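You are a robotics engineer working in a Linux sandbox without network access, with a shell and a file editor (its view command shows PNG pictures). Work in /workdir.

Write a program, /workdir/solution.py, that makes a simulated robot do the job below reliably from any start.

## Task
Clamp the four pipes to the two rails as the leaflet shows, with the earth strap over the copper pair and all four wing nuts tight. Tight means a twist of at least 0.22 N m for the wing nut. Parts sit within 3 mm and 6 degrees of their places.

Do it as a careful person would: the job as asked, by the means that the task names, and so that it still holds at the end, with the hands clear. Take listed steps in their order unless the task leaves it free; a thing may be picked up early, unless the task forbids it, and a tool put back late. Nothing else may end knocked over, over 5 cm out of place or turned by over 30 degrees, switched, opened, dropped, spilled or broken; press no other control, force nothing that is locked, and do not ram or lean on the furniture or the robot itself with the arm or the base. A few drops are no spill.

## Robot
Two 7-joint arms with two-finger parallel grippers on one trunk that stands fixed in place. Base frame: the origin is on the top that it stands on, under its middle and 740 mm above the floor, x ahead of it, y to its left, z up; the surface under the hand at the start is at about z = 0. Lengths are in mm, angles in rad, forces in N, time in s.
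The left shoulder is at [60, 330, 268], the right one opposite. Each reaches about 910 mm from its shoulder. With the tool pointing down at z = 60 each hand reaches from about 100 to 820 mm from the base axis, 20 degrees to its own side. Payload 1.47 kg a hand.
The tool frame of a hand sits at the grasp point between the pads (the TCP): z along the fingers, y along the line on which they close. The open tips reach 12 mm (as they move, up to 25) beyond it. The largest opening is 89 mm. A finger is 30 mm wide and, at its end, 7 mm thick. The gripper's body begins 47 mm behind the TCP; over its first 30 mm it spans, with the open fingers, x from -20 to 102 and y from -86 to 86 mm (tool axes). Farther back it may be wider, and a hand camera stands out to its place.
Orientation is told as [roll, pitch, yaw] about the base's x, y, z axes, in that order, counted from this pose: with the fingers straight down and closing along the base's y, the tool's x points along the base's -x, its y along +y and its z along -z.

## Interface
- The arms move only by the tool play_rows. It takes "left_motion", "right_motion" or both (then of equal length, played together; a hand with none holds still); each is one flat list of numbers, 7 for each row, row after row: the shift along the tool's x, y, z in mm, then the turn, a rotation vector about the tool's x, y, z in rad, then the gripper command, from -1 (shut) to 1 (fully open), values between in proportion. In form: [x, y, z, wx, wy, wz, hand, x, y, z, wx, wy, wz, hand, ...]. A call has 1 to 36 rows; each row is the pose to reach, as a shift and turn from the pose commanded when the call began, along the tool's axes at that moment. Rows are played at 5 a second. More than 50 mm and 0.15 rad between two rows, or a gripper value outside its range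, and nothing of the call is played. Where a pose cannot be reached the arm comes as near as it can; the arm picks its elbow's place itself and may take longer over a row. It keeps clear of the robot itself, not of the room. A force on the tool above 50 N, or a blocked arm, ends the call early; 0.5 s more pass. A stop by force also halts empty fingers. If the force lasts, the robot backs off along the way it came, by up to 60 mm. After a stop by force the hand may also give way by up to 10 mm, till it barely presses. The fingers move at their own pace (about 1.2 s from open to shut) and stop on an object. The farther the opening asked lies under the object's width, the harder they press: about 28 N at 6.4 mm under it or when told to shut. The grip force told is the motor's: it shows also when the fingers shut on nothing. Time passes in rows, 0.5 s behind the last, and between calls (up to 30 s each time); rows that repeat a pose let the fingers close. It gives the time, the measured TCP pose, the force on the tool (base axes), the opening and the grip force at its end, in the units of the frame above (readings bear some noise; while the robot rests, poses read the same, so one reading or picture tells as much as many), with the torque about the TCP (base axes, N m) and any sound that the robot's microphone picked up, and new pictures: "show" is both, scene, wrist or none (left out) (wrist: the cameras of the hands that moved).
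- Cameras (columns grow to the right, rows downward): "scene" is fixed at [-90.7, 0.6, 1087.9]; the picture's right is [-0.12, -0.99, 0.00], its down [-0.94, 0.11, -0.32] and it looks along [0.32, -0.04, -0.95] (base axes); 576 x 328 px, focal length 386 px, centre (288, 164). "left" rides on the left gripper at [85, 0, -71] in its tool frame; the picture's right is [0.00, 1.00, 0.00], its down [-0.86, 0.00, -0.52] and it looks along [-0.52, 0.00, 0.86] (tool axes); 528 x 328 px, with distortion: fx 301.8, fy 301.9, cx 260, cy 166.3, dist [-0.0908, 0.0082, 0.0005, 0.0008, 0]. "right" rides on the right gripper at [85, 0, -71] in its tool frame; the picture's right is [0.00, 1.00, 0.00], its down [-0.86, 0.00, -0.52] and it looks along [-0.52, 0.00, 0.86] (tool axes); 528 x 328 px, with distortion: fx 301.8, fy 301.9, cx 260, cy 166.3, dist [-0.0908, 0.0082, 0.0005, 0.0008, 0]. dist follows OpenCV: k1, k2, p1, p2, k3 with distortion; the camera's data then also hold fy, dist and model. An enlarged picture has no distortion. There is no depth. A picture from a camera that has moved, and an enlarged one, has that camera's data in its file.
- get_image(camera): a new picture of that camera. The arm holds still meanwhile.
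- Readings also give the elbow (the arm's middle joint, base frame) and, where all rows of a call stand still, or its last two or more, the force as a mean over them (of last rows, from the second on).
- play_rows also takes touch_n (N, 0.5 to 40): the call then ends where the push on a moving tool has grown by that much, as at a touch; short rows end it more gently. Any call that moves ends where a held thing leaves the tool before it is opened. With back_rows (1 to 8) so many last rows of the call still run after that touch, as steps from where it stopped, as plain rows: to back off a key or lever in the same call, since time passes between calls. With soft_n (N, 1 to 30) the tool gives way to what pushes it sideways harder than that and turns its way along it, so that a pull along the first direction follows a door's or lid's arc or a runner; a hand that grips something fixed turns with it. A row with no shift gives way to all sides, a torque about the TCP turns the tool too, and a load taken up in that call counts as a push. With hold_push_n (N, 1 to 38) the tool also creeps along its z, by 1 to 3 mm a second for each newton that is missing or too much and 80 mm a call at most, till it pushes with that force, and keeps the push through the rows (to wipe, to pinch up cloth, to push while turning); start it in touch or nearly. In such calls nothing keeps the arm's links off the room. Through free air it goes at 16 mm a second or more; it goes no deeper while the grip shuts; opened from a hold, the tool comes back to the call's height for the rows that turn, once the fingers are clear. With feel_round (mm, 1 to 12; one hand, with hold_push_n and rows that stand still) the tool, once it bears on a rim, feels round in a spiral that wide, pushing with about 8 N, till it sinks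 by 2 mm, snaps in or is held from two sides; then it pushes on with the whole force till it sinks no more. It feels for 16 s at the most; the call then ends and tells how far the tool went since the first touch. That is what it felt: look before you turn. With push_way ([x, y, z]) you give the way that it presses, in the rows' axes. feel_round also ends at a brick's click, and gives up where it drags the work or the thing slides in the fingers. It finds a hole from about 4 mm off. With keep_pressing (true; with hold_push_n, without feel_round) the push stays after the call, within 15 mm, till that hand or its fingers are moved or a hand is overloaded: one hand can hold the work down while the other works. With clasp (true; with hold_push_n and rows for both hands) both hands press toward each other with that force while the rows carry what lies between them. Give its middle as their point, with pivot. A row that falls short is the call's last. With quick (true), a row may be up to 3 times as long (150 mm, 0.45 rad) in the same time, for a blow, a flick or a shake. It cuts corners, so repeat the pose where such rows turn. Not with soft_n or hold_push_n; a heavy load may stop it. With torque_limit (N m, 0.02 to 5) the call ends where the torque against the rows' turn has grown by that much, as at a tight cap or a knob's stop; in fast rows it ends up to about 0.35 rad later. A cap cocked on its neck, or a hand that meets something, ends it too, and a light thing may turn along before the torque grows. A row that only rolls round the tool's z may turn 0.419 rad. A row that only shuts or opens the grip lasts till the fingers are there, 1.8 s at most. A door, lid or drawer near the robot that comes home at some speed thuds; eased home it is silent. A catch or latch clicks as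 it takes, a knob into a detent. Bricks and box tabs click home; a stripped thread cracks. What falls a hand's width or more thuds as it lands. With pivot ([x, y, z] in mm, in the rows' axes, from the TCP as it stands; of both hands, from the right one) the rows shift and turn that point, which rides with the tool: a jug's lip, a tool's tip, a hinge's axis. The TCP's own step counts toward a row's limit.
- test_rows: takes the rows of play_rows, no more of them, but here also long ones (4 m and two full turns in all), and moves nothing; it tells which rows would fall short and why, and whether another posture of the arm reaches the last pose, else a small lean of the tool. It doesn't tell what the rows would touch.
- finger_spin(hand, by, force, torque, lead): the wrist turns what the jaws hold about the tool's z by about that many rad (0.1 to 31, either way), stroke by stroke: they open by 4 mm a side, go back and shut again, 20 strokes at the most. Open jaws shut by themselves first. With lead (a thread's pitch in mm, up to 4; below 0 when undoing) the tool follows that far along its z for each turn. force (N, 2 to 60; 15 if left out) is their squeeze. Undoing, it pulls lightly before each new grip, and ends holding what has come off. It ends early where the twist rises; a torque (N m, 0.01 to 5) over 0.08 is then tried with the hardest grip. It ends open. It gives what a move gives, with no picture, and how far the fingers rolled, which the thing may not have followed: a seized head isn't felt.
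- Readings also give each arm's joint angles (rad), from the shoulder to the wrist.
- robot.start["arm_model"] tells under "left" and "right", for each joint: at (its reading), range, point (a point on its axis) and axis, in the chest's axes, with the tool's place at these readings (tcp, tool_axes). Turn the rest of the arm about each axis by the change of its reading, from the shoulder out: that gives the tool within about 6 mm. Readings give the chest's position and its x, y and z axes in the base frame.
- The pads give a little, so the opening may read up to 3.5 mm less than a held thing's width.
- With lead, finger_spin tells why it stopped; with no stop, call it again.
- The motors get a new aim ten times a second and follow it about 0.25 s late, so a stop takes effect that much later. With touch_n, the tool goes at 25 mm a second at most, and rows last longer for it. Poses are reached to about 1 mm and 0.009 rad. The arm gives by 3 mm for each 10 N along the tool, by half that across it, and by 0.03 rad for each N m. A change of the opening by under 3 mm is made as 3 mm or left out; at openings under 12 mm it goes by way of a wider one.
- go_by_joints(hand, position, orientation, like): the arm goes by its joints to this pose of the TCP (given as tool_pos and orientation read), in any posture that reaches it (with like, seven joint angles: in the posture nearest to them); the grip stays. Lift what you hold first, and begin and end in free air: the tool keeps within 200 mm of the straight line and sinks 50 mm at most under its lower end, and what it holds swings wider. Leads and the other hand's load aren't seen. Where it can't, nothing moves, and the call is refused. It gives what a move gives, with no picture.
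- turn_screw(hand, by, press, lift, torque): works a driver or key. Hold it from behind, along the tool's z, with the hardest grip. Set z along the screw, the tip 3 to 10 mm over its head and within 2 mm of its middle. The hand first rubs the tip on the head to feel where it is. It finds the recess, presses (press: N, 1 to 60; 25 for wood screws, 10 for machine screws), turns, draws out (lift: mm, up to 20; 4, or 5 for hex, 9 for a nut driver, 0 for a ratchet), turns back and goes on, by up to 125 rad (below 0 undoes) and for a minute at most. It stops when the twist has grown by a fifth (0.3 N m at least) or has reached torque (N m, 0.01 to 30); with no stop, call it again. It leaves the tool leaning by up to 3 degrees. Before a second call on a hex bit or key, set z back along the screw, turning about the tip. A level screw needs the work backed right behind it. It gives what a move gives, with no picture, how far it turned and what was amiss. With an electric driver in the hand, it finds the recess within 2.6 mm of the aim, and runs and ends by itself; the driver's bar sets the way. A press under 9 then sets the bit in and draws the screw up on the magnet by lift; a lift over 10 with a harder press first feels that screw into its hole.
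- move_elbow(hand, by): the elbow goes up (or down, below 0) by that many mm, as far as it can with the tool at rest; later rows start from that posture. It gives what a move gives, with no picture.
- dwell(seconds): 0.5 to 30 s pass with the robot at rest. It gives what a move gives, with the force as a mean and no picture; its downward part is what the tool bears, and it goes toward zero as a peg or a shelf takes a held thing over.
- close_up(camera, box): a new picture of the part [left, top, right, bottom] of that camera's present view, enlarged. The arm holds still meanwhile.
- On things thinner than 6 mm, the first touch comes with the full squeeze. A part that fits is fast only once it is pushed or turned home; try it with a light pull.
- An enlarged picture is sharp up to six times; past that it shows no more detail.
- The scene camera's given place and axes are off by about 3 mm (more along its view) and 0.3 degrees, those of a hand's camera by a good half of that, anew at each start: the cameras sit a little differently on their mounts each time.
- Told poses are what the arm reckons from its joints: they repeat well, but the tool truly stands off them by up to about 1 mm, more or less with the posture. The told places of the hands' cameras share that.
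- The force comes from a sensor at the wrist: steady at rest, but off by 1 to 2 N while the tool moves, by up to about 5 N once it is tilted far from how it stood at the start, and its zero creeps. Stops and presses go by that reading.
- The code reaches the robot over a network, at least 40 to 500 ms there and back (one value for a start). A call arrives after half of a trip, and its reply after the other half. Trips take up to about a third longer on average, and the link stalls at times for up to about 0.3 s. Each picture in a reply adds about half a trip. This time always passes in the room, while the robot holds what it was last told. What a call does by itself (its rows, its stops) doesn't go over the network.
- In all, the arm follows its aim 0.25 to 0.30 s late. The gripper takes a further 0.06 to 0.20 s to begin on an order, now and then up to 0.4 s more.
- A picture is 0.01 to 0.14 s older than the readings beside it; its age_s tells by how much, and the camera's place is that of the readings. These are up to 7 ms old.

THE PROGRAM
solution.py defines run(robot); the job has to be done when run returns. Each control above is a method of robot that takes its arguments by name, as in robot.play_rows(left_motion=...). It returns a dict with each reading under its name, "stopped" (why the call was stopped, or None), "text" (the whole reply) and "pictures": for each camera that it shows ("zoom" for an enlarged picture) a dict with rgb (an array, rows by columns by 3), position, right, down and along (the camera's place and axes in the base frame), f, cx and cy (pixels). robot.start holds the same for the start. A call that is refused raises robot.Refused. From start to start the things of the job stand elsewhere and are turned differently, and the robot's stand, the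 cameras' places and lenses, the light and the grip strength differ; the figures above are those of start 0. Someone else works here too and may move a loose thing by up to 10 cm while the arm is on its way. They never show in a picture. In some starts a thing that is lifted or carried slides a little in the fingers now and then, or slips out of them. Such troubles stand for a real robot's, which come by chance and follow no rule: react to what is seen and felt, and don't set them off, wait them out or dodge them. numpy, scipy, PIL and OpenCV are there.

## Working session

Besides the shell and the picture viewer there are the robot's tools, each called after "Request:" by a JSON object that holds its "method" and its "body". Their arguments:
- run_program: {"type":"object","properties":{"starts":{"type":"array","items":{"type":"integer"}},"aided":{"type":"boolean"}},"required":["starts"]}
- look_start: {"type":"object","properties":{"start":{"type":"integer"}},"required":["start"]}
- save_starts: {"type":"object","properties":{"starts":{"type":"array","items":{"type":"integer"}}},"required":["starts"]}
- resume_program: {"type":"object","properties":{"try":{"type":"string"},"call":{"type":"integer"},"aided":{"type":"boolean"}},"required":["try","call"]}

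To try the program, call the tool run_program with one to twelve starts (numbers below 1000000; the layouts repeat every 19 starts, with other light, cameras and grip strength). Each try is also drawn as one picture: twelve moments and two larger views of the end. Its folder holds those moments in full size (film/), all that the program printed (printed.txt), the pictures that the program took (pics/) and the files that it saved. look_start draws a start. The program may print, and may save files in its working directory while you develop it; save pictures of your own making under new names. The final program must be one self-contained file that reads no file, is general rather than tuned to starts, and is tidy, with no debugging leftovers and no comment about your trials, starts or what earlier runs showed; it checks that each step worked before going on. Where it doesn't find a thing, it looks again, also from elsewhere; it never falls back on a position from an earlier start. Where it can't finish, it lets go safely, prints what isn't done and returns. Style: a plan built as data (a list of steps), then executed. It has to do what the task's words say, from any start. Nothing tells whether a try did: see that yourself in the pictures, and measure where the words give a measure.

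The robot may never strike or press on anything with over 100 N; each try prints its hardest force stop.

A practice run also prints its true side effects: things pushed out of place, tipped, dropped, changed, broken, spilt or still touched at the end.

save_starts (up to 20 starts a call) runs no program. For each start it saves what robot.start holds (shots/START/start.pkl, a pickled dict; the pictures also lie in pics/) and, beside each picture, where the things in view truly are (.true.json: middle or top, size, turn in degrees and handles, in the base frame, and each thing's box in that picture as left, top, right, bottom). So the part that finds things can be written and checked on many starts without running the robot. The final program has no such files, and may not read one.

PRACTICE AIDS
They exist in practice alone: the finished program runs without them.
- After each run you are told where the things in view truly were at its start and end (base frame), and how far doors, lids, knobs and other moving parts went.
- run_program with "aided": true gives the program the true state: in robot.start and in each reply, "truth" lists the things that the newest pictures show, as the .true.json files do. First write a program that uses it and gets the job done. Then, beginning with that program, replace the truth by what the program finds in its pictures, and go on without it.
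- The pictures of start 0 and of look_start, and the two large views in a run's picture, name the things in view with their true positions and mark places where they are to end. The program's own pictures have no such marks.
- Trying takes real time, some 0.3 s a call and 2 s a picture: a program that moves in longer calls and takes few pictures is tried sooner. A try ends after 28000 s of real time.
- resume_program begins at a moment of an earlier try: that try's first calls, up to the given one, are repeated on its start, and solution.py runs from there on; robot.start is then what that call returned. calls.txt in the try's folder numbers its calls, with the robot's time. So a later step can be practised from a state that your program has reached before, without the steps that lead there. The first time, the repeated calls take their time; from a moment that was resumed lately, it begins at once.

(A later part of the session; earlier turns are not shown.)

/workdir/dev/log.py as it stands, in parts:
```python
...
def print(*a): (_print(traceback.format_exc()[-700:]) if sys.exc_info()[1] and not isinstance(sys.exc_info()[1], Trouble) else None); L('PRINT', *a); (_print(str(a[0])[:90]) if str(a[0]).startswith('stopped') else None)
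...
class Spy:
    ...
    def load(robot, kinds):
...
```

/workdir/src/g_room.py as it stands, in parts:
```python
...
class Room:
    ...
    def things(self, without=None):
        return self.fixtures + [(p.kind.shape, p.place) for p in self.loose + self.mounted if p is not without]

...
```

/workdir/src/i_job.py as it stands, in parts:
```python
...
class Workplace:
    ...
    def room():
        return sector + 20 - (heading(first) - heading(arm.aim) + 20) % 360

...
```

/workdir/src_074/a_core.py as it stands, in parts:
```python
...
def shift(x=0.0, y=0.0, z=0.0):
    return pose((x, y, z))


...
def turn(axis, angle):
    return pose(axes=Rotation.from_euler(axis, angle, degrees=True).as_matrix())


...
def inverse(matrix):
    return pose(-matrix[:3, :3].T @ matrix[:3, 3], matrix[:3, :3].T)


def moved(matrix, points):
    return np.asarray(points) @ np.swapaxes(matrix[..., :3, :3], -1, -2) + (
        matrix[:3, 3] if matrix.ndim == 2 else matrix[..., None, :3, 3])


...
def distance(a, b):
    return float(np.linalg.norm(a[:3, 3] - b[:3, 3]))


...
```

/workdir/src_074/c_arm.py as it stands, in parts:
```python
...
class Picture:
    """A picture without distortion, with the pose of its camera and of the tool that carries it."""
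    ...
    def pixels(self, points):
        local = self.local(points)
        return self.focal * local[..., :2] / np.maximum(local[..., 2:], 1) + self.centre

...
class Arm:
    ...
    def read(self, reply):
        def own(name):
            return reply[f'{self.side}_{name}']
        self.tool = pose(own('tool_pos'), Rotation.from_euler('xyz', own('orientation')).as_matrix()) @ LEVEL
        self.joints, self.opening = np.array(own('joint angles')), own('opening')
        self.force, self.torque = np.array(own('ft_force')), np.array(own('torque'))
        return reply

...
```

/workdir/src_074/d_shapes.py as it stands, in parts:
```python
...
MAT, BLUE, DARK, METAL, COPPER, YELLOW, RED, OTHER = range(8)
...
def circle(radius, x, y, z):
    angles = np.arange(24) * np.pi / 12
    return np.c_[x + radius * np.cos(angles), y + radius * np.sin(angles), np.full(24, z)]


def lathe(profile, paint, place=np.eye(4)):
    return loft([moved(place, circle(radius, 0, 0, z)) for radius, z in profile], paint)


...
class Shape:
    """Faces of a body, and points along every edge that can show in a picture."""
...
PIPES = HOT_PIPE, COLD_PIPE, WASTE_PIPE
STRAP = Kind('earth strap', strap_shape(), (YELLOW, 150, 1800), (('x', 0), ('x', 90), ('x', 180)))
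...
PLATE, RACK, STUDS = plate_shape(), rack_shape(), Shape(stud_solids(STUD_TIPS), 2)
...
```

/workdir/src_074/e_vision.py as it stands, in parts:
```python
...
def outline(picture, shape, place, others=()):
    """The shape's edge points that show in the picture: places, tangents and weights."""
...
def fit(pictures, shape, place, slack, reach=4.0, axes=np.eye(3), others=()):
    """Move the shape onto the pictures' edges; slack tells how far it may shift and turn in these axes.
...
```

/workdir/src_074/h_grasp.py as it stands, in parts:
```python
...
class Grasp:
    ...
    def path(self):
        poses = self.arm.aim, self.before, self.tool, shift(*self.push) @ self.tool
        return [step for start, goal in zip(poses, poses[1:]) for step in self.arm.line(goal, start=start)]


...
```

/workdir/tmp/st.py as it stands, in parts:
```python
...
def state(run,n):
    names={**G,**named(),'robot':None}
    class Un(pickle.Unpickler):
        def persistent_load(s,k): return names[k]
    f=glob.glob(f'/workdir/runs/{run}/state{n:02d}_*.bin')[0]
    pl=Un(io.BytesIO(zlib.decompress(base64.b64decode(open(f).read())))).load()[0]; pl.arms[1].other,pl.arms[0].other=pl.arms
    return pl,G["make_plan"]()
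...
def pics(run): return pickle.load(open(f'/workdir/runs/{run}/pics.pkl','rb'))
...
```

```bash
cd /workdir; sed -n 1,14p runs/076_start255/log.txt | cut -c1-200; sed -n 78,125p runs/076_start255/log.txt | cut -c1-220
```

```text
[60|45] cal right [ 0.2 -1.5  1.2  0.2  0.   0. ] [ 341.  -109.5    0.7] b-0 l180
[82|56] cal left [-0.2 -0.1 -1.5 -0.  -0.   0. ] [ 340.5 -110.     0.5] b-0 l180
[82|56] HIDE wing nut None
[82|56] HIDE small saddle None
[82|56] HIDE large saddle [ 219.3 -390.7   13.5]
[82|56] HIDE large top None
[82|56] HIDE small top [ 451.2 -301.    10.5]
[82|56] HIDE waste pipe None
[82|56] HIDE cold pipe None
[82|56] HIDE hot pipe [340.3 103.   17.1]
[82|56] HIDE earth strap None
[82|56] survey cold pipe [340. 153.] 0.96; earth strap [124. 111.] 0.84; large saddle [ 584. -450.] 0.76; large top [ 327. -359.] 0.92; large top [ 416. -408.] 0.86; small saddle [ 422. -578.] 0.92; s
[108|63] inspect small saddle [ 421.4 -578.5   11.4] moved [-1.  -0.5  0.3] q1.00 up1.00 
[110|65] PICK small saddle right w 30.0 [ 421.4 -578.5   33.3] b-24 l0 cost 1.5 direct
[459|274] PRINT done: large saddle on the far rail
[459|274] PRINT done: room beside the plate
[473|282] inspect hot pipe [341.2 103.1  17.1] moved [ 0.7  0.  -0.1] q0.91 up1.00 
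[475|284] PICK hot pipe left w 22 [341.2 103.1  37.1] b0 l0 cost 1.9 direct
[478|285]     play l {'touch_n': 4} [340.9 103.5  36.9] F [-0.2  0.2  0.5] Tz 0.02 w 31.1 q7 0.682 
[482|288]   load [0. 0. 0. 0. 0. 0.] borne 1.00 w21.5 
[490|293]     play l {'touch_n': 4} [341.2 -27.5  63.5] F [0.4 0.3 0.7] Tz 0.03 w 21.5 q7 0.97 ['st 11 (left hand): touch']
[490|293]   lowered over -0.6 (from 38.0) [ 1.  -0.8]
[490|293]   seated -0.6 [0.4 0.3 0.7]
[494|298]   confirm [-0.4  0.  -0.   0.   0.   0.1] 0.75 
[494|298] PRINT done: hot pipe in the left grooves
[498|302] inspect cold pipe [340.9 153.1  17.2] moved [ 0.5  0.4 -0. ] q0.92 up1.00 
[500|304] PICK cold pipe left w 22 [340.9 153.1  37.2] b-0 l0 cost 1.9 direct
[502|305]     play l {'touch_n': 4} [341.1 152.9  37.4] F [0.  0.5 0.2] Tz 0.03 w 31.4 q7 0.56 
[505|307]   load [0. 0. 0. 0. 0. 0.] borne 1.00 w21.1 
[514|313]     play l {'touch_n': 4} [340.8 -69.2  63.7] F [-0.1  0.4 -0.7] Tz 0.03 w 21.1 q7 0.974 ['st 11 (left hand): touch']
[514|313]   lowered over -0.6 (from 38.0) [ 0.2 -0.4]
[514|313]   seated -0.6 [-0.1  0.4 -0.7]
[518|318]   confirm [-1.6 -0.2  0.  -0.   0.   0. ] 0.74 
[518|318] PRINT done: cold pipe in the right grooves
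[525|322] inspect waste pipe [341.1 268.6  22.3] moved [0.9 0.3 0. ] q0.92 up1.00 
[527|324] PICK waste pipe left w 32 [341.1 268.6  41.9] b0 l0 cost 1.7 direct
[530|325]     play l {'touch_n': 4} [341.2 268.5  42. ] F [-0.1  0.5  0.3] Tz 0.04 w 41.4 q7 0.211 
[533|327]   load [0. 0. 0. 0. 0. 0.] borne 1.00 w31.1 
[543|333]     play l {'touch_n': 4} [ 340.4 -140.3   67.5] F [-0.2  0.3  1. ] Tz 0.04 w 31.1 q7 1.044 ['st 11 (left hand): touch']
[543|333]   lowered over -1.3 (from 38.0) [-0.2 -0.3]
[543|333]   seated -1.3 [-0.2  0.3  1. ]
[547|338]   confirm [-0.9  0.2  0.   0.  -0.  -0.1] 0.73 
[547|338] PRINT done: waste pipe in the left grooves
[553|342] inspect waste pipe [341.  207.5  22.4] moved [ 0.6 -0.1  0.1] q0.91 up1.00 
[556|344] PICK waste pipe left w 32 [341.  207.5  42. ] b0 l0 cost 1.9 direct
[558|345]     play l {'touch_n': 4} [341.  207.8  42.3] F [-0.1  0.5  0.4] Tz 0.03 w 41.1 q7 0.405 
[561|347]   load [0. 0. 0. 0. 0. 0.] borne 1.00 w31.4 
[572|354]     play l {'touch_n': 4} [ 340.3 -192.4   69. ] F [-0.1  0.5  1. ] Tz 0.02 w 31.1 q7 1.089 ['st 11 (left hand): touch']
[572|354]   lowered over -0.0 (from 38.0) [-0.  -0.4]
[572|354]   seated -0.0 [-0.1  0.5  1. ]
[576|359]   confirm [ 0.2  0.7  0.   0.  -0.  -0.2] 0.63 
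[576|359] PRINT done: waste pipe in the right grooves
[592|368] inspect small top [ 281.1 -536.4   11. ] moved [-0.1 -0.9  0.5] q0.87 up1.00 
[594|370] PICK small top right w 30.0 [ 281.1 -536.4   36.8] b-44 l0 cost 2.3 direct
[595|371]     play r {'touch_n': 4} [ 280.8 -536.6   37.1] F [-0.1  0.2  0.1] Tz 0.0 w 45.5 q7 0.005 
[598|374]   load [ 0.3 -0.   1.3 -0.   0.1 -0. ] borne 0.97 w30.0 
[600|376]     go_b r  [ 280.8 -536.7  170.1] F [ 0.  -0.1  0. ] Tz -0.01 w 0.0 q7 0.01 ['heard: thud', 'stopped (right hand): the held thing left the tool']
[600|376] PRINT small top on the near rail: the small top slipped out of the fingers
[600|376] SEARCH small top [ 280.8 -536.7  170.1] {}
[602|378] found [ 449. -302.] q0.99 u1.0; [ 368. -437.] q0.91 u0.0
[609|382] inspect small top [ 367.3 -438.2   15.9] moved [-0.5 -0.9  0.8] q0.95 up0.01 
[611|384] PICK small top right w 76.0 [ 373.3 -438.9   36.5] b-7 l30 cost 12.4 relay
```

```bash
cd /workdir; ls runs/076_start255 | grep -v "^v0\|^v1\|^state" | head -20; cat tmp/st.py; sed -n 1,169p src/e_vision.py | grep -n "def fit" -A42
```

```text
calls.txt
film
film.png
log.txt
pics
pics.pkl
printed.txt
solution.py
"""offline: load a saved state.  place,plan=state('033_start13',3)"""
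import glob,pickle,io,zlib,base64,sys
import __main__ as M
src=''.join(open(f).read()+'\n\n' for f in sorted(glob.glob('/workdir/src/[a-z]_*.py')))
exec(compile(src,'sol','exec'),M.__dict__)
G=M.__dict__
G['np'].set_printoptions(precision=1,suppress=True,linewidth=200)
def named():
    d = {k: v for k, v in G.items() if isinstance(v, (G['Kind'], G['Shape']))}
    d.update({k+'.shape': v.shape for k, v in d.items() if isinstance(v, G['Kind'])})
    d.update({f'{k.name}.g{i}': g for k, gs in G['GRIPS'].items() for i, g in enumerate(gs)})
    return d
def state(run,n):
    names={**G,**named(),'robot':None}
    class Un(pickle.Unpickler):
        def persistent_load(s,k): return names[k]
    f=glob.glob(f'/workdir/runs/{run}/state{n:02d}_*.bin')[0]
    pl=Un(io.BytesIO(zlib.decompress(base64.b64decode(open(f).read())))).load()[0]; pl.arms[1].other,pl.arms[0].other=pl.arms
    return pl,G["make_plan"]()
def P(T): return f"{T[:3,3]} b{G['heading'](T):.0f} l{G['lean'](T):.0f}"
def pics(run): return pickle.load(open(f'/workdir/runs/{run}/pics.pkl','rb'))
def layout(s):
    class Fake: start=pickle.load(open(f'/workdir/shots/{s}/start.pkl','rb'))
    d=pickle.load(open(f'/workdir/tmp/lay/{s}.pkl','rb')); plan=G['make_plan']()
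    place=G['Workplace'](Fake,[st.kind for st in plan if st.fetch]); kinds={k.name:k for k in place.kinds}
    for a in place.arms:
        a.aim=a.tool=a.parking; a.joints=a.chain.postures(a.aim)[0][0]
        if a.side in d['plates']: place.plates[a]=d['plates'][a.side]
    place.room.fixtures+=list(zip((G['RACK'],G['LEAFLET'],G['PLATE']),d['fix'])); place.room.clutter=d['clutter']
    place.room.loose=[G['Sighting'](kinds[k],p,q) for k,p,q in d['loose']]
    return place,plan
__all__=[k for k in {**G,**globals()} if not k.startswith('_')]
globals().update({k:v for k,v in G.items() if k not in globals()})
113:def fit(pictures, shape, place, slack, reach=4.0, axes=np.eye(3), others=()):
114-    """Move the shape onto the pictures' edges; slack tells how far it may shift and turn in these axes.
115-
116-    Gives the pose and the share of its outline that edges bear out.
117-    """
118-    frame, state, start = pose(moved(place, shape.middle), axes), np.zeros(6), place
119-    for window in np.geomspace(reach, 0.4, 7):
120-        matches = [match_edges(picture, shape, place, window, others) for picture in pictures]
121-        here = pose(moved(place, shape.middle), axes)
122-        state = improve(state, stiffness(slack), [m.slopes(here) for m in matches], matches)
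123-        place = frame @ nudge(state) @ inverse(frame) @ start
124-    return place, support(matches)
125-
126-
127-def locate(picture, shape, guess):
128-    """Fit a big thing that shows within about 20 mm of the guess."""
129-    starts = [guess @ shift(x, y) for x, y in product(range(-14, 15, 7), repeat=2)]
130-    return max((fit([picture], shape, start, (20, 20, 2, 0.1, 0.1, 5), 4.5) for start in starts),
131-               key=lambda result: result[1])[0]
132-
133-
134-def calibrate(pictures, shape, place):
135-    """How a camera sits on its mount, and the shape's pose, from pictures taken from several sides."""
136-    springs = np.r_[stiffness((20, 20, 0.1, 0.02, 0.02, 5)), stiffness((0.3, 0.3, 0.3, 0.04, 0.04, 0.04))]
137-    marks, state = shape.points[::20], np.zeros(12)
138-
139-    def assume(state):
140-        for picture in pictures:
141-            picture.camera = picture.told @ nudge(state[6:])
142-        return place @ nudge(state[:6])
143-
144-    def misfit(state, seen):
145-        points = moved(assume(state), marks)
146-        return np.r_[np.ravel([picture.pixels(points) for picture in pictures]) - seen, np.sqrt(springs) * state]
147-    for _ in range(2):
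148-        here = assume(state)
149-        seen = np.ravel([picture.pixels(moved(locate(picture, shape, here), marks)) for picture in pictures])
150-        state = least_squares(misfit, state, args=(seen,), loss='soft_l1', x_scale='jac').x
151-    for window in np.geomspace(2, 0.5, 8):
152-        here = assume(state)
153-        matches = [match_edges(picture, shape, here, window) for picture in pictures]
154-        slopes = [np.c_[m.slopes(here), -m.slopes(picture.camera)] for m, picture in zip(matches, pictures)]
155-        state = improve(state, springs, slopes, matches)
```

```bash
cd /workdir; cat runs/076_start255/printed.txt | tail -30 | cut -c1-300; cat > tmp/pp.py <<'EOF'
from st import *
import sys, glob, os
for run in sorted(r for a in sys.argv[1:] for r in glob.glob(f'/workdir/runs/{a}*')):
    run=os.path.basename(run)
    try: ps=pics(run); place,plan=state(run,9)
    except Exception as e: print(run,'x',e); continue
    out=[]
    confs=[p for p in ps if p.get('tag')=='conf']
    for d in confs:
        pl=d['place']; rel=inverse(place.room.plate)@pl
        if abs(rel[0,3])>20: continue
        st=min([s for s in plan if s.kind in PIPES or s.kind is STRAP], key=lambda s: distance(s.seat,rel))
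        if st.kind is STRAP: continue
        arm=[a for a in place.arms if a.side==d['side']][0]
        pic=Picture(d['pic'],d['opening'],d['mount'],arm.cast)
        plate=place.plates[arm]
        earlier=[(p.kind.shape,p.place) for p in place.room.mounted if p.kind not in PIPES or (inverse(plate)@p.place)[1,3]>rel[1,3]-5]
        p2,b=fit([pic],PLATE,plate,(2,2,0.05,0.01,0.01,0.3),3,plate[:3,:3],earlier)
        sad=[]
        for part in place.room.mounted:
            if part.kind not in PIPES and abs((inverse(plate)@part.place)[1,3]-rel[1,3])<35:
                q,bb=fit([pic],part.kind.shape,part.place,(2,2,0.05,0.01,0.01,0.3),3,plate[:3,:3],[(PLATE,p2)]+[t for t in earlier if t[1] is not part.place])
                sad.append((inverse(plate)@q)[0,3])
        s=np.sign(plate[0,0])
        out.append(f"{st.kind.name[0]} {s*(inverse(plate)@pl)[0,3]:+.1f} rel {s*(inverse(p2)@pl)[0,3]:+.1f} ({b:.2f}) sad {s*((inverse(plate)@pl)[0,3]-np.mean(sad)):+.1f}")
    print(run,f'{plate[0,3]:.1f}',' | '.join(out))
EOF
cd tmp; python3 pp.py 076 075 074
```

```text
end 2085.8 1186
074_start195 340.1 h +0.4 rel +0.3 (0.89) sad +0.5 | c -0.1 rel +0.1 (0.91) sad +0.5 | w -0.7 rel -0.2 (0.90) sad -0.3 | w +0.7 rel +0.9 (0.86) sad +1.0
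074_start237 341.4 h +1.5 rel +1.6 (0.94) sad +1.7 | c +0.2 rel +0.4 (0.93) sad +0.7 | w +0.4 rel +0.8 (0.94) sad +0.6 | w +0.9 rel +0.9 (0.93) sad +0.8
074_start238 339.5 h +1.0 rel +1.8 (0.91) sad +2.1 | c +0.0 rel +0.6 (0.88) sad +0.8 | w -0.3 rel -0.1 (0.88) sad -3.5 | w -0.6 rel -0.4 (0.84) sad -3.1
074_start239 339.4 h +0.9 rel +0.7 (0.94) sad +0.8 | c +1.0 rel +0.9 (0.94) sad +1.4 | w +0.0 rel +0.4 (0.92) sad +0.7 | w +0.2 rel +0.5 (0.89) sad +0.8
074_start240 339.9 h -0.0 rel +0.1 (0.91) sad +0.4 | c +0.4 rel -0.0 (0.91) sad +0.5 | w +0.3 rel +0.4 (0.93) sad +0.0 | w -0.5 rel -0.4 (0.89) sad -0.7
074_start241 340.3 h +0.4 rel +0.7 (0.94) sad +0.7 | c +0.7 rel +0.7 (0.91) sad +1.2 | w +0.3 rel +0.2 (0.92) sad +0.1 | w +0.5 rel +0.2 (0.91) sad +0.3
074_start242 340.3 h +0.4 rel +0.7 (0.93) sad +1.4 | c +0.3 rel +0.3 (0.92) sad +1.1 | w +0.0 rel -0.2 (0.92) sad +0.4 | w +0.7 rel +0.6 (0.90) sad +1.5
074_start243 340.3 h +0.5 rel +0.4 (0.91) sad +0.3 | c +0.1 rel +0.1 (0.91) sad +0.3 | w -0.7 rel -0.8 (0.88) sad -1.1 | w -0.0 rel +0.2 (0.87) sad +0.0
074_start244 340.4 h -0.2 rel -0.4 (0.92) sad -0.0 | c +0.2 rel +0.1 (0.93) sad +0.4 | w -0.4 rel -0.3 (0.91) sad -0.4 | w +0.7 rel +1.0 (0.88) sad +1.1
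074_start245 339.4 h +1.1 rel +1.1 (0.92) sad +1.1 | c +0.7 rel +0.8 (0.91) sad +1.1 | w -0.3 rel -0.3 (0.90) sad -0.1 | w +0.1 rel -0.0 (0.89) sad +0.3
075_start246 339.8 h +0.0 rel +0.1 (0.91) sad +0.5 | c -0.3 rel +0.3 (0.90) sad +0.1 | w -0.1 rel +0.5 (0.90) sad +0.7 | w +0.1 rel +0.5 (0.88) sad +0.6
075_start247 339.3 h +0.0 rel -0.1 (0.92) sad -0.3 | c +0.2 rel -0.2 (0.93) sad +0.3 | w -0.3 rel -0.5 (0.90) sad +0.4 | w -0.1 rel -0.1 (0.86) sad +1.1
075_start248 340.6 h +0.2 rel +0.3 (0.89) sad +0.9 | c +0.5 rel +0.5 (0.91) sad +1.3 | w -0.6 rel -0.5 (0.89) sad +0.6 | w -0.3 rel -0.7 (0.86) sad +0.3
075_start249 340.5 h -0.1 rel +0.4 (0.90) sad +0.6 | c -0.0 rel +0.1 (0.91) sad +0.3 | w +0.3 rel +0.7 (0.89) sad +0.5 | w -1.0 rel -0.7 (0.87) sad -0.8
075_start250 339.9 h -0.6 rel -0.5 (0.88) sad +0.2 | c -0.5 rel -0.5 (0.87) sad +0.1 | w -0.4 rel -0.6 (0.87) sad +0.1 | w -0.3 rel -0.7 (0.82) sad +0.2
075_start251 339.6 h +0.6 rel +0.3 (0.95) sad +0.0 | c +0.8 rel +0.8 (0.94) sad +0.5 | w -0.4 rel -0.3 (0.94) sad -0.4 | w +0.3 rel +0.6 (0.91) sad +0.6
075_start252 341.1 h +0.4 rel +0.5 (0.93) sad +0.5 | c +0.9 rel +1.3 (0.94) sad +1.3 | w -1.8 rel -1.5 (0.92) sad -1.7 | w -0.2 rel -0.1 (0.91) sad -0.2
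075_start253 289.4 h -0.5 rel -0.2 (0.92) sad -0.3 | c +0.1 rel +0.2 (0.92) sad +0.2 | w -0.1 rel +0.2 (0.92) sad +0.6 | w -0.4 rel -0.4 (0.92) sad +0.1
075_start254 338.8 h +0.9 rel +1.3 (0.93) sad +1.2 | c +0.3 rel +0.3 (0.92) sad +0.6 | w +0.9 rel +0.7 (0.92) sad +0.7 | w -0.2 rel -0.7 (0.88) sad -0.8
075_start255 x list index out of range
076_start255 340.5 h -0.4 rel -0.2 (0.93) sad -0.2 | c -1.6 rel -2.1 (0.92) sad -1.9 | w +0.9 rel +0.6 (0.93) sad +0.4 | w -0.2 rel -0.7 (0.91) sad -0.9
076_start257 340.0 h -0.6 rel -0.6 (0.91) sad -0.7 | c -0.1 rel +0.2 (0.92) sad +0.0 | w +0.1 rel +0.1 (0.91) sad -0.3 | w +0.2 rel +0.4 (0.87) sad +0.0
076_start258 340.4 h +0.1 rel +0.6 (0.91) sad +0.5 | c -0.6 rel -0.2 (0.90) sad -0.0 | w +0.7 rel +0.0 (0.92) sad +0.1 | w +0.6 rel +0.2 (0.88) sad +0.4
076_start262 340.7 h -0.7 rel -0.5 (0.91) sad -0.9 | c +0.1 rel +0.2 (0.92) sad +0.2 | w +0.1 rel +0.6 (0.90) sad +0.4 | w -0.8 rel -0.2 (0.89) sad -0.0
```

```bash
cd /workdir; cat > tmp/pq.py <<'EOF'
from st import *
import sys, glob, os
for run in sorted(r for a in sys.argv[1:] for r in glob.glob(f'/workdir/runs/{a}*')):
    run=os.path.basename(run)
    try: ps=pics(run); place,plan=state(run,22)
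    except Exception as e: print(run,'x',e); continue
    arm=[a for a in place.arms if a.side==ps[-1]['side']][0]
    pictures=[Picture(d['pic'],d['opening'],d['mount'],arm.cast) for d in ps[-2:]]
    room=place.room; plate=place.plates[arm]
    p2,b=fit(pictures,PLATE,plate,(2,2,0.05,0.01,0.01,0.3),3,plate[:3,:3],[(p.kind.shape,p.place) for p in room.mounted])
    out=[]; s=np.sign(plate[0,0])
    for part in room.mounted:
        if part.kind in PIPES:
            q,bb=fit(pictures,part.kind.shape,part.place,(3,1,1,.1,.1,.3),3,plate[:3,:3],room.things(without=part))
            out.append(f"{part.kind.name[0]} {s*(inverse(p2)@q)[0,3]:+.1f} ({bb:.2f})")
    print(run,f'{plate[0,3]:.1f} {b:.2f}',' | '.join(out))
EOF
cd tmp; python3 pq.py 076 075 074
```

```text
074_start195 341.2 0.88 h -1.7 (0.84) | c -1.1 (0.82) | w -1.1 (0.96) | w +0.4 (0.91)
074_start237 341.4 0.89 h +0.9 (0.75) | c -0.5 (0.92) | w -0.0 (0.92) | w +0.5 (0.93)
074_start238 339.5 0.87 h +1.3 (0.78) | c -0.1 (0.87) | w -0.5 (0.93) | w -0.5 (0.93)
074_start239 339.4 0.87 h -0.2 (0.86) | c +0.2 (0.97) | w +0.1 (0.95) | w +0.2 (0.93)
074_start240 339.9 0.88 h -1.4 (0.83) | c -0.8 (0.89) | w -0.2 (0.90) | w -0.9 (0.91)
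074_start241 340.3 0.85 h -0.6 (0.73) | c -0.5 (0.89) | w -0.5 (0.93) | w -0.1 (0.90)
074_start242 340.3 0.89 h -0.6 (0.87) | c +0.3 (0.81) | w -0.4 (0.89) | w +0.5 (0.91)
074_start243 340.3 0.87 h -1.1 (0.87) | c -0.4 (0.87) | w -1.4 (0.96) | w -0.4 (0.91)
074_start244 340.4 0.90 h -1.4 (0.87) | c +0.3 (0.83) | w -0.1 (0.94) | w +1.3 (0.88)
074_start245 339.4 0.88 h -0.3 (0.76) | c -0.3 (0.87) | w -0.8 (0.95) | w -0.3 (0.93)
075_start246 339.8 0.90 h -0.6 (0.85) | c -0.2 (0.90) | w +0.6 (0.89) | w +0.7 (0.91)
075_start247 339.3 0.90 h -1.8 (0.84) | c -1.2 (0.90) | w -1.2 (0.92) | w -0.4 (0.90)
075_start248 340.6 0.85 h -1.4 (0.86) | c -0.3 (0.90) | w -0.7 (0.89) | w -0.8 (0.91)
075_start249 340.5 0.89 h -0.7 (0.78) | c -0.6 (0.83) | w -0.0 (0.95) | w -1.1 (0.96)
075_start250 339.9 0.83 h -1.6 (0.83) | c -1.4 (0.79) | w -1.0 (0.92) | w -0.6 (0.89)
075_start251 339.6 0.88 h -1.3 (0.88) | c -0.5 (0.89) | w -0.8 (0.96) | w +0.3 (0.95)
075_start252 340.4 0.89 h -1.0 (0.86) | c +0.3 (0.83) | w -2.4 (0.89) | w -0.0 (0.87)
075_start253 290.1 0.85 h -1.6 (0.90) | c +0.1 (0.88) | w -0.5 (0.92) | w -0.4 (0.89)
075_start254 339.7 0.89 h -0.4 (0.89) | c -1.1 (0.83) | w -0.2 (0.86) | w -1.0 (0.91)
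075_start255 x list index out of range
076_start255 340.5 0.86 h -1.6 (0.84) | c -3.0 (0.77) | w +0.2 (0.94) | w -0.7 (0.89)
076_start257 340.0 0.89 h -1.6 (0.83) | c -0.1 (0.89) | w -0.3 (0.96) | w +0.1 (0.92)
076_start258 340.4 0.82 h -0.4 (0.83) | c -0.7 (0.79) | w -0.4 (0.83) | w +0.2 (0.90)
076_start262 340.7 0.88 h -1.3 (0.86) | c -0.3 (0.94) | w +0.2 (0.94) | w -0.6 (0.94)
```

```bash
cd /workdir; python3 - <<'EOF'
import json,glob
for s in range(0,19):
    seen={}
    for f in glob.glob(f'shots/{s}/**/*.true.json',recursive=True):
        t=json.load(open(f)); t=t.get('things',t) if isinstance(t,dict) else t
        for x in t:
            if 'pipe' in x['name'] or 'plate' in x['name'] or 'rack' in x['name']: seen[x['name']+str(x['centre'])]=(x['name'][:5],x['centre'],x.get('yaw'))
    print(s,[v for v in seen.values()][:6])
EOF
grep -h -A1 "inspect .* pipe" runs/07[456]*/log.txt | grep -v "^--" | paste - - | awk '{print $3,$5,$6,$7,$8, $(NF-4), $(NF-3)}' | head -60
```

```text
0 [('hot c', [340.0, 203.0, 17.0], -90.0), ('cold ', [340.0, 253.0, 17.0], -90.0), ('waste', [340.0, 308.0, 22.0], -90.0), ('waste', [340.0, 369.0, 22.0], -90.0)]
1 [('hot c', [340.0, 403.0, 17.0], -90.0), ('cold ', [340.0, 453.0, 17.0], -90.0), ('waste', [340.0, 508.0, 22.0], -90.0), ('waste', [340.0, 569.0, 22.0], -90.0)]
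2 [('hot c', [340.0, 403.0, 17.0], -90.0), ('cold ', [340.0, 453.0, 17.0], -90.0), ('waste', [340.0, 508.0, 22.0], -90.0), ('waste', [340.0, 569.0, 22.0], -90.0)]
3 [('hot c', [340.0, 203.0, 17.0], -90.0), ('cold ', [340.0, 253.0, 17.0], -90.0), ('waste', [340.0, 308.0, 22.0], -90.0), ('waste', [340.0, 369.0, 22.0], -90.0)]
4 [('hot c', [340.0, 403.0, 17.0], -90.0), ('cold ', [340.0, 453.0, 17.0], -90.0), ('waste', [340.0, 508.0, 22.0], -90.0), ('waste', [340.0, 569.0, 22.0], -90.0)]
5 [('hot c', [340.0, 303.0, 17.0], -90.0), ('cold ', [340.0, 353.0, 17.0], -90.0), ('waste', [340.0, 408.0, 22.0], -90.0), ('waste', [340.0, 469.0, 22.0], -90.0)]
6 [('hot c', [290.0, -47.0, 17.0], -90.0), ('cold ', [290.0, 3.0, 17.0], -90.0), ('waste', [290.0, 58.0, 22.0], -90.0), ('waste', [290.0, 119.0, 22.0], -90.0)]
7 [('hot c', [340.0, 303.0, 17.0], -90.0), ('cold ', [340.0, 353.0, 17.0], -90.0), ('waste', [340.0, 408.0, 22.0], -90.0), ('waste', [340.0, 469.0, 22.0], -90.0)]
8 [('hot c', [340.0, 103.0, 17.0], -90.0), ('cold ', [340.0, 153.0, 17.0], -90.0), ('waste', [340.0, 208.0, 22.0], -90.0), ('waste', [340.0, 269.0, 22.0], -90.0)]
9 [('hot c', [340.0, 403.0, 17.0], -90.0), ('cold ', [340.0, 453.0, 17.0], -90.0), ('waste', [340.0, 508.0, 22.0], -90.0), ('waste', [340.0, 569.0, 22.0], -90.0)]
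10 [('hot c', [340.0, 153.0, 17.0], -90.0), ('cold ', [340.0, 203.0, 17.0], -90.0), ('waste', [340.0, 258.0, 22.0], -90.0), ('waste', [340.0, 319.0, 22.0], -90.0)]
11 [('hot c', [340.0, 403.0, 17.0], -90.0), ('cold ', [340.0, 453.0, 17.0], -90.0), ('waste', [340.0, 508.0, 22.0], -90.0), ('waste', [340.0, 569.0, 22.0], -90.0)]
12 [('hot c', [340.0, 103.0, 17.0], -90.0), ('cold ', [340.0, 153.0, 17.0], -90.0), ('waste', [340.0, 208.0, 22.0], -90.0), ('waste', [340.0, 269.0, 22.0], -90.0)]
13 [('hot c', [340.0, 403.0, 17.0], -90.0), ('cold ', [340.0, 453.0, 17.0], -90.0), ('waste', [340.0, 508.0, 22.0], -90.0), ('waste', [340.0, 569.0, 22.0], -90.0)]
14 [('hot c', [340.0, 3.0, 17.0], -90.0), ('cold ', [340.0, 53.0, 17.0], -90.0), ('waste', [340.0, 108.0, 22.0], -90.0), ('waste', [340.0, 169.0, 22.0], -90.0)]
15 [('hot c', [340.0, -197.0, 17.0], -90.0), ('cold ', [340.0, -147.0, 17.0], -90.0), ('waste', [340.0, -92.0, 22.0], -90.0), ('waste', [340.0, -31.0, 22.0], -90.0)]
16 [('hot c', [340.0, -97.0, 17.0], -90.0), ('cold ', [340.0, -47.0, 17.0], -90.0), ('waste', [340.0, 8.0, 22.0], -90.0), ('waste', [340.0, 69.0, 22.0], -90.0)]
17 [('hot c', [340.0, -197.0, 17.0], -90.0), ('cold ', [340.0, -147.0, 17.0], -90.0), ('waste', [340.0, -92.0, 22.0], -90.0), ('waste', [340.0, -31.0, 22.0], -90.0)]
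18 [('hot c', [340.0, 3.0, 17.0], -90.0), ('cold ', [340.0, 53.0, 17.0], -90.0), ('waste', [340.0, 108.0, 22.0], -90.0), ('waste', [340.0, 169.0, 22.0], -90.0)]
hot [340.2 303.3 16.8] moved b0 l0
cold [340.8 353. 17.1] moved b0 l0
waste [340.4 407.1 22.3] moved b0 l0
waste [340.3 468.2 22.3] moved b0 l0
hot [341.3 403.7 17.1] moved b-0 l0
cold [341.9 453.9 17.1] moved b0 l0
waste [341.2 569.3 22.4] moved b0 l0
waste [341.5 508.2 22.4] moved b-0 l0
hot [341. 153.7 17.1] moved b0 l0
cold [339.8 203.3 17.1] moved b-0 l0
waste [339.7 257.8 22.3] moved b-0 l0
waste [339.8 318.5 22.3] moved b-0 l0
hot [339.9 403.3 17.1] moved b0 l0
cold [339.7 453.5 17.2] moved b0 l0
waste [339.7 507.8 22.3] moved b0 l0
waste [339.8 568.8 22.3] moved b0 l0
hot [340.3 103.3 17.2] moved b0 l0
cold [340.2 153.2 17.2] moved b0 l0
waste [340.7 268.1 22.4] moved b0 l0
waste [340.6 207.5 22.4] moved b0 l0
hot [341. 402.9 17.1] moved b0 l0
cold [341. 452.8 17.2] moved b0 l0
waste [341. 507.5 22.3] moved b-0 l0
waste [341.1 568.4 22.4] moved b0 l0
hot [341.1 2.9 17.2] moved b0 l0
cold [341. 54. 17.2] moved b0 l0
waste [341.4 108.4 22.4] moved b0 l0
waste [340.8 169.5 22.3] moved b0 l0
hot [ 341.1 -196.6 17.2] b0 l0
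cold [ 341.2 -146.3 17.2] b0 l0
waste [341.4 -92.2 22.3] moved b0 l0
waste [341.3 -31.1 22.3] moved b0 l0
hot [341.1 -97.2 17.1] moved b0 l0
cold [341.1 -47.2 17.1] moved b0 l0
waste [340.7 68.4 22.2] moved b0 l0
waste [340.6 7.4 22.3] moved b0 l0
hot [ 340.3 -197.1 17. b-0 l0
cold [ 340.3 -147. 17. b-0 l0
waste [340.4 -31.8 22. ] b-0 l0
waste [340.2 -92.6 22.1] moved b-0 l0
hot [341.1 4.5 17.1] moved b0 l0
cold [340.2 52.8 17. ] b0 l0
waste [339.8 107.5 22.1] moved b0 l0
waste [340. 167.9 22.1] moved b0 l0
hot [340.4 203. 17.2] moved b0 l0
cold [340.4 252.7 17.2] moved b0 l0
waste [340.4 368.3 22.4] moved b0 l0
waste [340.3 307.4 22.4] moved b0 l0
hot [341.5 403.5 17.2] moved b-0 l0
cold [341.5 453.1 17.2] moved b-0 l0
waste [341.1 568.9 22.4] moved b-0 l0
waste [341. 508.2 22.4] moved b-0 l0
hot [341.3 403.3 17. ] b0 l0
cold [340.8 453.3 17. ] b-0 l0
waste [340.4 507.7 22.1] moved b-0 l0
waste [340.2 568.4 22.1] moved b-0 l0
hot [341.2 203.4 17.1] moved b-0 l0
cold [340.8 253.5 17. ] b0 l0
waste [340.8 368.6 22.4] moved b0 l0
waste [340.6 307.8 22.3] moved b0 l0
```

```bash
cd /workdir/tmp; cat > pe.py <<'EOF'
from st import *
import cv2,sys
run=sys.argv[1]
ps=pics(run); place,plan=state(run,9)
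rows=[]
for d in [p for p in ps if p.get('tag') in ('conf',)]:
    pl=d['place']; rel=inverse(place.room.plate)@pl
    if abs(rel[0,3])>20: continue
    st=min([s for s in plan if s.kind in PIPES or s.kind is STRAP], key=lambda s: distance(s.seat,rel))
    if st.kind is STRAP: continue
    pic=Picture(d['pic'],d['opening'],d['mount'])
    K=6
    im=cv2.resize(pic.rgb,None,fx=K,fy=K,interpolation=cv2.INTER_CUBIC)
    for u,v in pic.pixels(outline(pic,st.kind.shape,pl,())[0]): cv2.circle(im,(int((u+.5)*K),int((v+.5)*K)),2,(255,0,255),-1)
    t=[]
    for e in (-94,94):
        u,v=(pic.pixels(moved(pl,(e,0,0)))*K).astype(int)
        pad=cv2.copyMakeBorder(im,200,200,200,200,cv2.BORDER_CONSTANT)
        t.append(pad[v:v+400,u:u+400])
    rows.append(np.vstack(t))
cv2.imwrite('a.png',np.hstack(rows)[:,:,::-1])
EOF
python3 pe.py 076_start257
```

```text
(no output)
```

View /workdir/tmp/a.png

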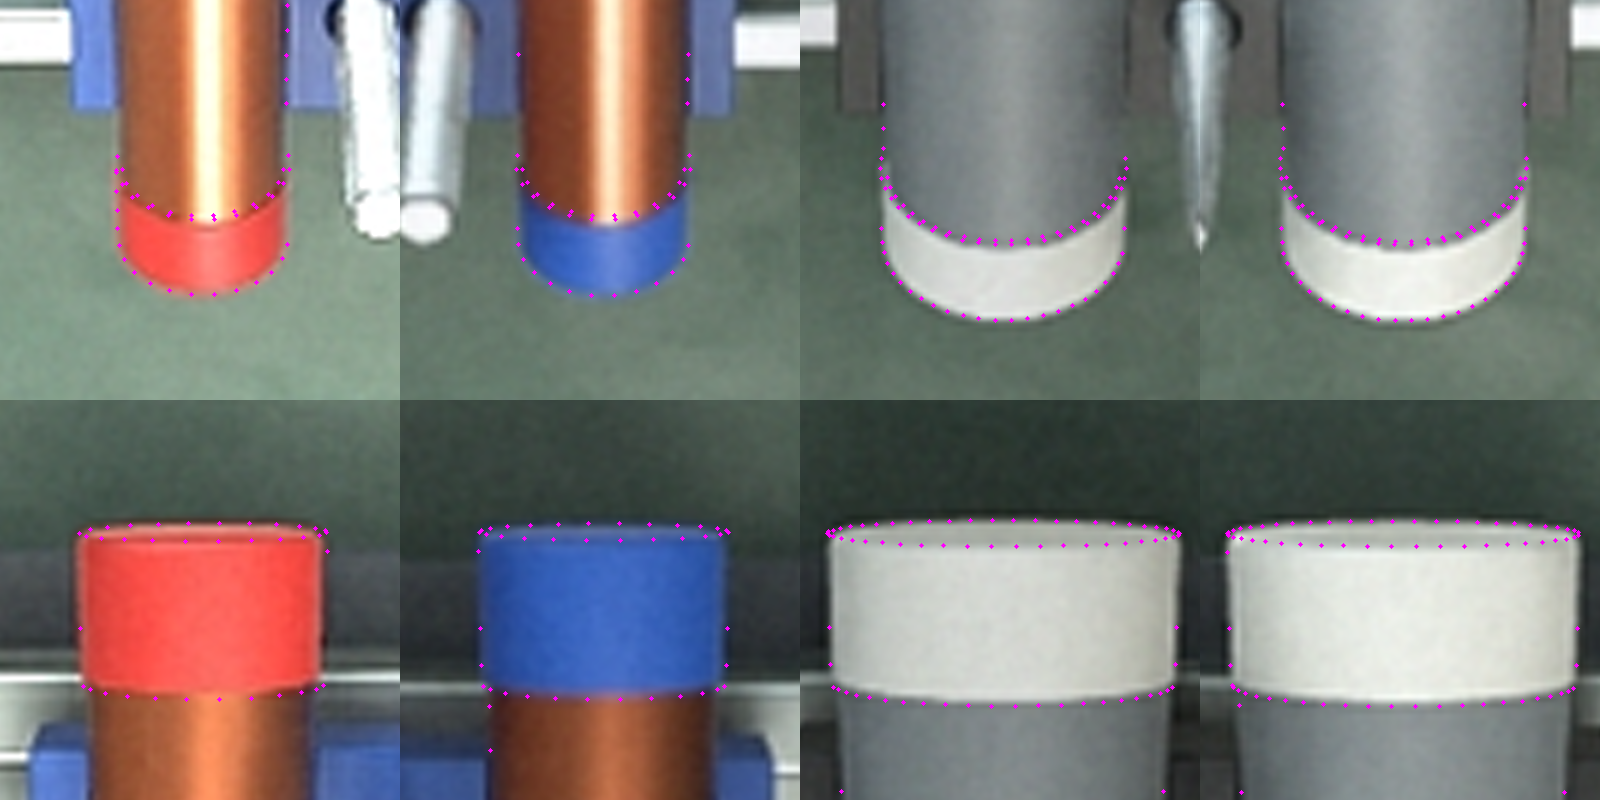

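```bash
cd /workdir/tmp; cat > pf.py <<'EOF'
from st import *
import sys, glob, os
from multiprocessing import Pool
def shape(radius,inner,outer,extra):
    along = turn('y', 90)
    return Shape([lathe([(radius, -inner), (radius, inner)], COPPER, along),
                  *(lathe([(radius + extra, s * inner), (radius + extra, s * outer)], RED, along) for s in (1, -1))], 4)
data=[]
for run in sorted(r for a in ('074','075','076') for r in glob.glob(f'/workdir/runs/{a}*')):
    run=os.path.basename(run)
    try: ps=pics(run); place,plan=state(run,9)
    except Exception as e: continue
    for d in ps:
        if d.get('tag')!='insp': continue
        pl=d['place']
        if abs(pl[0,0])<.999 or not 16<pl[2,3]<23.5 or abs(pl[0,3]-340)>3: continue
        data.append((Picture(d['pic'],d['opening'],d['mount']),pl,11 if pl[2,3]<20 else 16, place.plates[[a for a in place.arms if a.side==d['side']][0]][0,3] if any(a.side==d['side'] for a in place.plates) else 340))
print(len(data))
def ev(a):
    sh={r:shape(r,*a) for r in (11,16)}; out={11:[],16:[]}
    for pic,pl,r,px in data:
        q,b=fit([pic],sh[r],pl,(4,4,.3,.5,.5,4),4); out[r].append((q[0,3]-340,q[2,3],b,q[0,3]-px))
    return a,' | '.join(f"r{r} dx {np.mean(o,0)[0]:+.2f} sd {np.std(o,0)[0]:.2f} z {np.mean(o,0)[1]:.2f} b {np.mean(o,0)[2]:.3f} vs plate {np.mean(o,0)[3]:+.2f} sd {np.std(o,0)[3]:.2f}" for r,o in out.items())
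with Pool(6) as p:
    for a,t in p.map(ev,[(87,100,.7),(88,100,.7),(88,100,.4),(88,100,.2),(88,100.3,.3),(87.5,100,.3),(88,100.5,.3),(88.5,100.5,.3),(88.3,100.3,.3)]): print(a,t)
EOF
python3 pf.py
```

```text
0
numpy/_core/fromnumeric.py:3860: RuntimeWarning: Mean of empty slice.
  return _methods._mean(a, axis=axis, dtype=dtype,
numpy/_core/_methods.py:144: RuntimeWarning: invalid value encountered in scalar divide
  ret = ret.dtype.type(ret / rcount)
numpy/_core/fromnumeric.py:3860: RuntimeWarning: Mean of empty slice.
  return _methods._mean(a, axis=axis, dtype=dtype,
numpy/_core/_methods.py:144: RuntimeWarning: invalid value encountered in scalar divide
  ret = ret.dtype.type(ret / rcount)
numpy/_core/fromnumeric.py:3860: RuntimeWarning: Mean of empty slice.
  return _methods._mean(a, axis=axis, dtype=dtype,
numpy/_core/_methods.py:144: RuntimeWarning: invalid value encountered in scalar divide
  ret = ret.dtype.type(ret / rcount)
numpy/_core/fromnumeric.py:3860: RuntimeWarning: Mean of empty slice.
  return _methods._mean(a, axis=axis, dtype=dtype,
numpy/_core/_methods.py:144: RuntimeWarning: invalid value encountered in scalar divide
  ret = ret.dtype.type(ret / rcount)
numpy/_core/fromnumeric.py:3860: RuntimeWarning: Mean of empty slice.
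  return _methods._mean(a, axis=axis, dtype=dtype,
numpy/_core/_methods.py:144: RuntimeWarning: invalid value encountered in scalar divide
  ret = ret.dtype.type(ret / rcount)
numpy/_core/fromnumeric.py:3860: RuntimeWarning: Mean of empty slice.
  return _methods._mean(a, axis=axis, dtype=dtype,
numpy/_core/_methods.py:144: RuntimeWarning: invalid value encountered in scalar divide
  ret = ret.dtype.type(ret / rcount)
multiprocessing.pool.RemoteTraceback: 
"""
Traceback (most recent call last):
  File "/workdir/tmp/pf.py", line 23, in ev
    return a,' | '.join(f"r{r} dx {np.mean(o,0)[0]:+.2f} sd {np.std(o,0)[0]:.2f} z {np.mean(o,0)[1]:.2f} b {np.mean(o,0)[2]:.3f} vs plate {np.mean(o,0)[3]:+.2f} sd {np.std(o,0)[3]:.2f}" for r,o in out.items())
             ~~~~~~~~~~^^^^^^^^^^^^^^^^^^^^^^^^^^^^^^^^^^^^^^^^^^^^^^^^^^^^^^^^^^^^^^^^^^^^^^^^^^^^^^^^^^^^^^^^^^^^^^^^^^^^^^^^^^^^^^^^^^^^^^^^^^^^^^^^^^^^^^^^^^^^^^^^^^^^^^^^^^^^^^^^^^^^^^^^^^^^^^^^^^^^^^^^^^
  File "/workdir/tmp/pf.py", line 23, in <genexpr>
    return a,' | '.join(f"r{r} dx {np.mean(o,0)[0]:+.2f} sd {np.std(o,0)[0]:.2f} z {np.mean(o,0)[1]:.2f} b {np.mean(o,0)[2]:.3f} vs plate {np.mean(o,0)[3]:+.2f} sd {np.std(o,0)[3]:.2f}" for r,o in out.items())
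                                   ~~~~~~~~~~~~^^^
IndexError: invalid index to scalar variable.
"""

The above exception was the direct cause of the following exception:

Traceback (most recent call last):
  File "/workdir/tmp/pf.py", line 25, in <module>
    for a,t in p.map(ev,[(87,100,.7),(88,100,.7),(88,100,.4),(88,100,.2),(88,100.3,.3),(87.5,100,.3),(88,100.5,.3),(88.5,100.5,.3),(88.3,100.3,.3)]): print(a,t)
               ~~~~~^^^^^^^^^^^^^^^^^^^^^^^^^^^^^^^^^^^^^^^^^^^^^^^^^^^^^^^^^^^^^^^^^^^^^^^^^^^^^^^^^^^^^^^^^^^^^^^^^^^^^^^^^^^^^^^^^^^^^^^^^^^^^^^^
IndexError: invalid index to scalar variable.
```

```bash
cd /workdir/tmp; python3 - <<'EOF'
s=open('pf.py').read()
s=s.replace("""        if d.get('tag')!='insp': continue
        pl=d['place']
        if abs(pl[0,0])<.999 or not 16<pl[2,3]<23.5 or abs(pl[0,3]-340)>3: continue
""","""        if d.get('tag')!='load' or d['load'] or '253' in run: continue
        pl=shift(340,d['pic']['position'][1],17.1 if d['opening']<36 else 22.2)
        if abs(d['pic']['right'][1])<.99: continue
""")
open('pf.py','w').write(s)
EOF
python3 pf.py 2>&1 | tail -12
```

```text
89
(87, 100, 0.7) r11 dx +0.78 sd 0.53 z 17.09 b 0.940 vs plate +0.60 sd 0.40 | r16 dx +0.56 sd 0.53 z 22.24 b 0.918 vs plate +0.47 sd 0.38
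(88, 100, 0.7) r11 dx +0.22 sd 0.54 z 17.03 b 0.892 vs plate +0.04 sd 0.39 | r16 dx +0.23 sd 0.51 z 22.23 b 0.911 vs plate +0.14 sd 0.36
(88, 100, 0.4) r11 dx +0.11 sd 0.53 z 17.07 b 0.900 vs plate -0.07 sd 0.40 | r16 dx +0.10 sd 0.49 z 22.29 b 0.920 vs plate +0.01 sd 0.36
(88, 100, 0.2) r11 dx +0.08 sd 0.53 z 17.09 b 0.906 vs plate -0.10 sd 0.40 | r16 dx +0.07 sd 0.48 z 22.31 b 0.920 vs plate -0.02 sd 0.36
(88, 100.3, 0.3) r11 dx +0.05 sd 0.53 z 17.03 b 0.913 vs plate -0.13 sd 0.40 | r16 dx +0.00 sd 0.50 z 22.22 b 0.920 vs plate -0.08 sd 0.36
(87.5, 100, 0.3) r11 dx +0.38 sd 0.54 z 17.10 b 0.927 vs plate +0.20 sd 0.40 | r16 dx +0.32 sd 0.51 z 22.32 b 0.921 vs plate +0.23 sd 0.39
(88, 100.5, 0.3) r11 dx +0.03 sd 0.53 z 17.00 b 0.922 vs plate -0.15 sd 0.40 | r16 dx -0.06 sd 0.50 z 22.16 b 0.924 vs plate -0.14 sd 0.36
(88.5, 100.5, 0.3) r11 dx -0.27 sd 0.53 z 16.97 b 0.900 vs plate -0.45 sd 0.40 | r16 dx -0.25 sd 0.51 z 22.16 b 0.918 vs plate -0.34 sd 0.40
(88.3, 100.3, 0.3) r11 dx -0.13 sd 0.54 z 17.02 b 0.900 vs plate -0.31 sd 0.40 | r16 dx -0.11 sd 0.50 z 22.22 b 0.919 vs plate -0.20 sd 0.38
```

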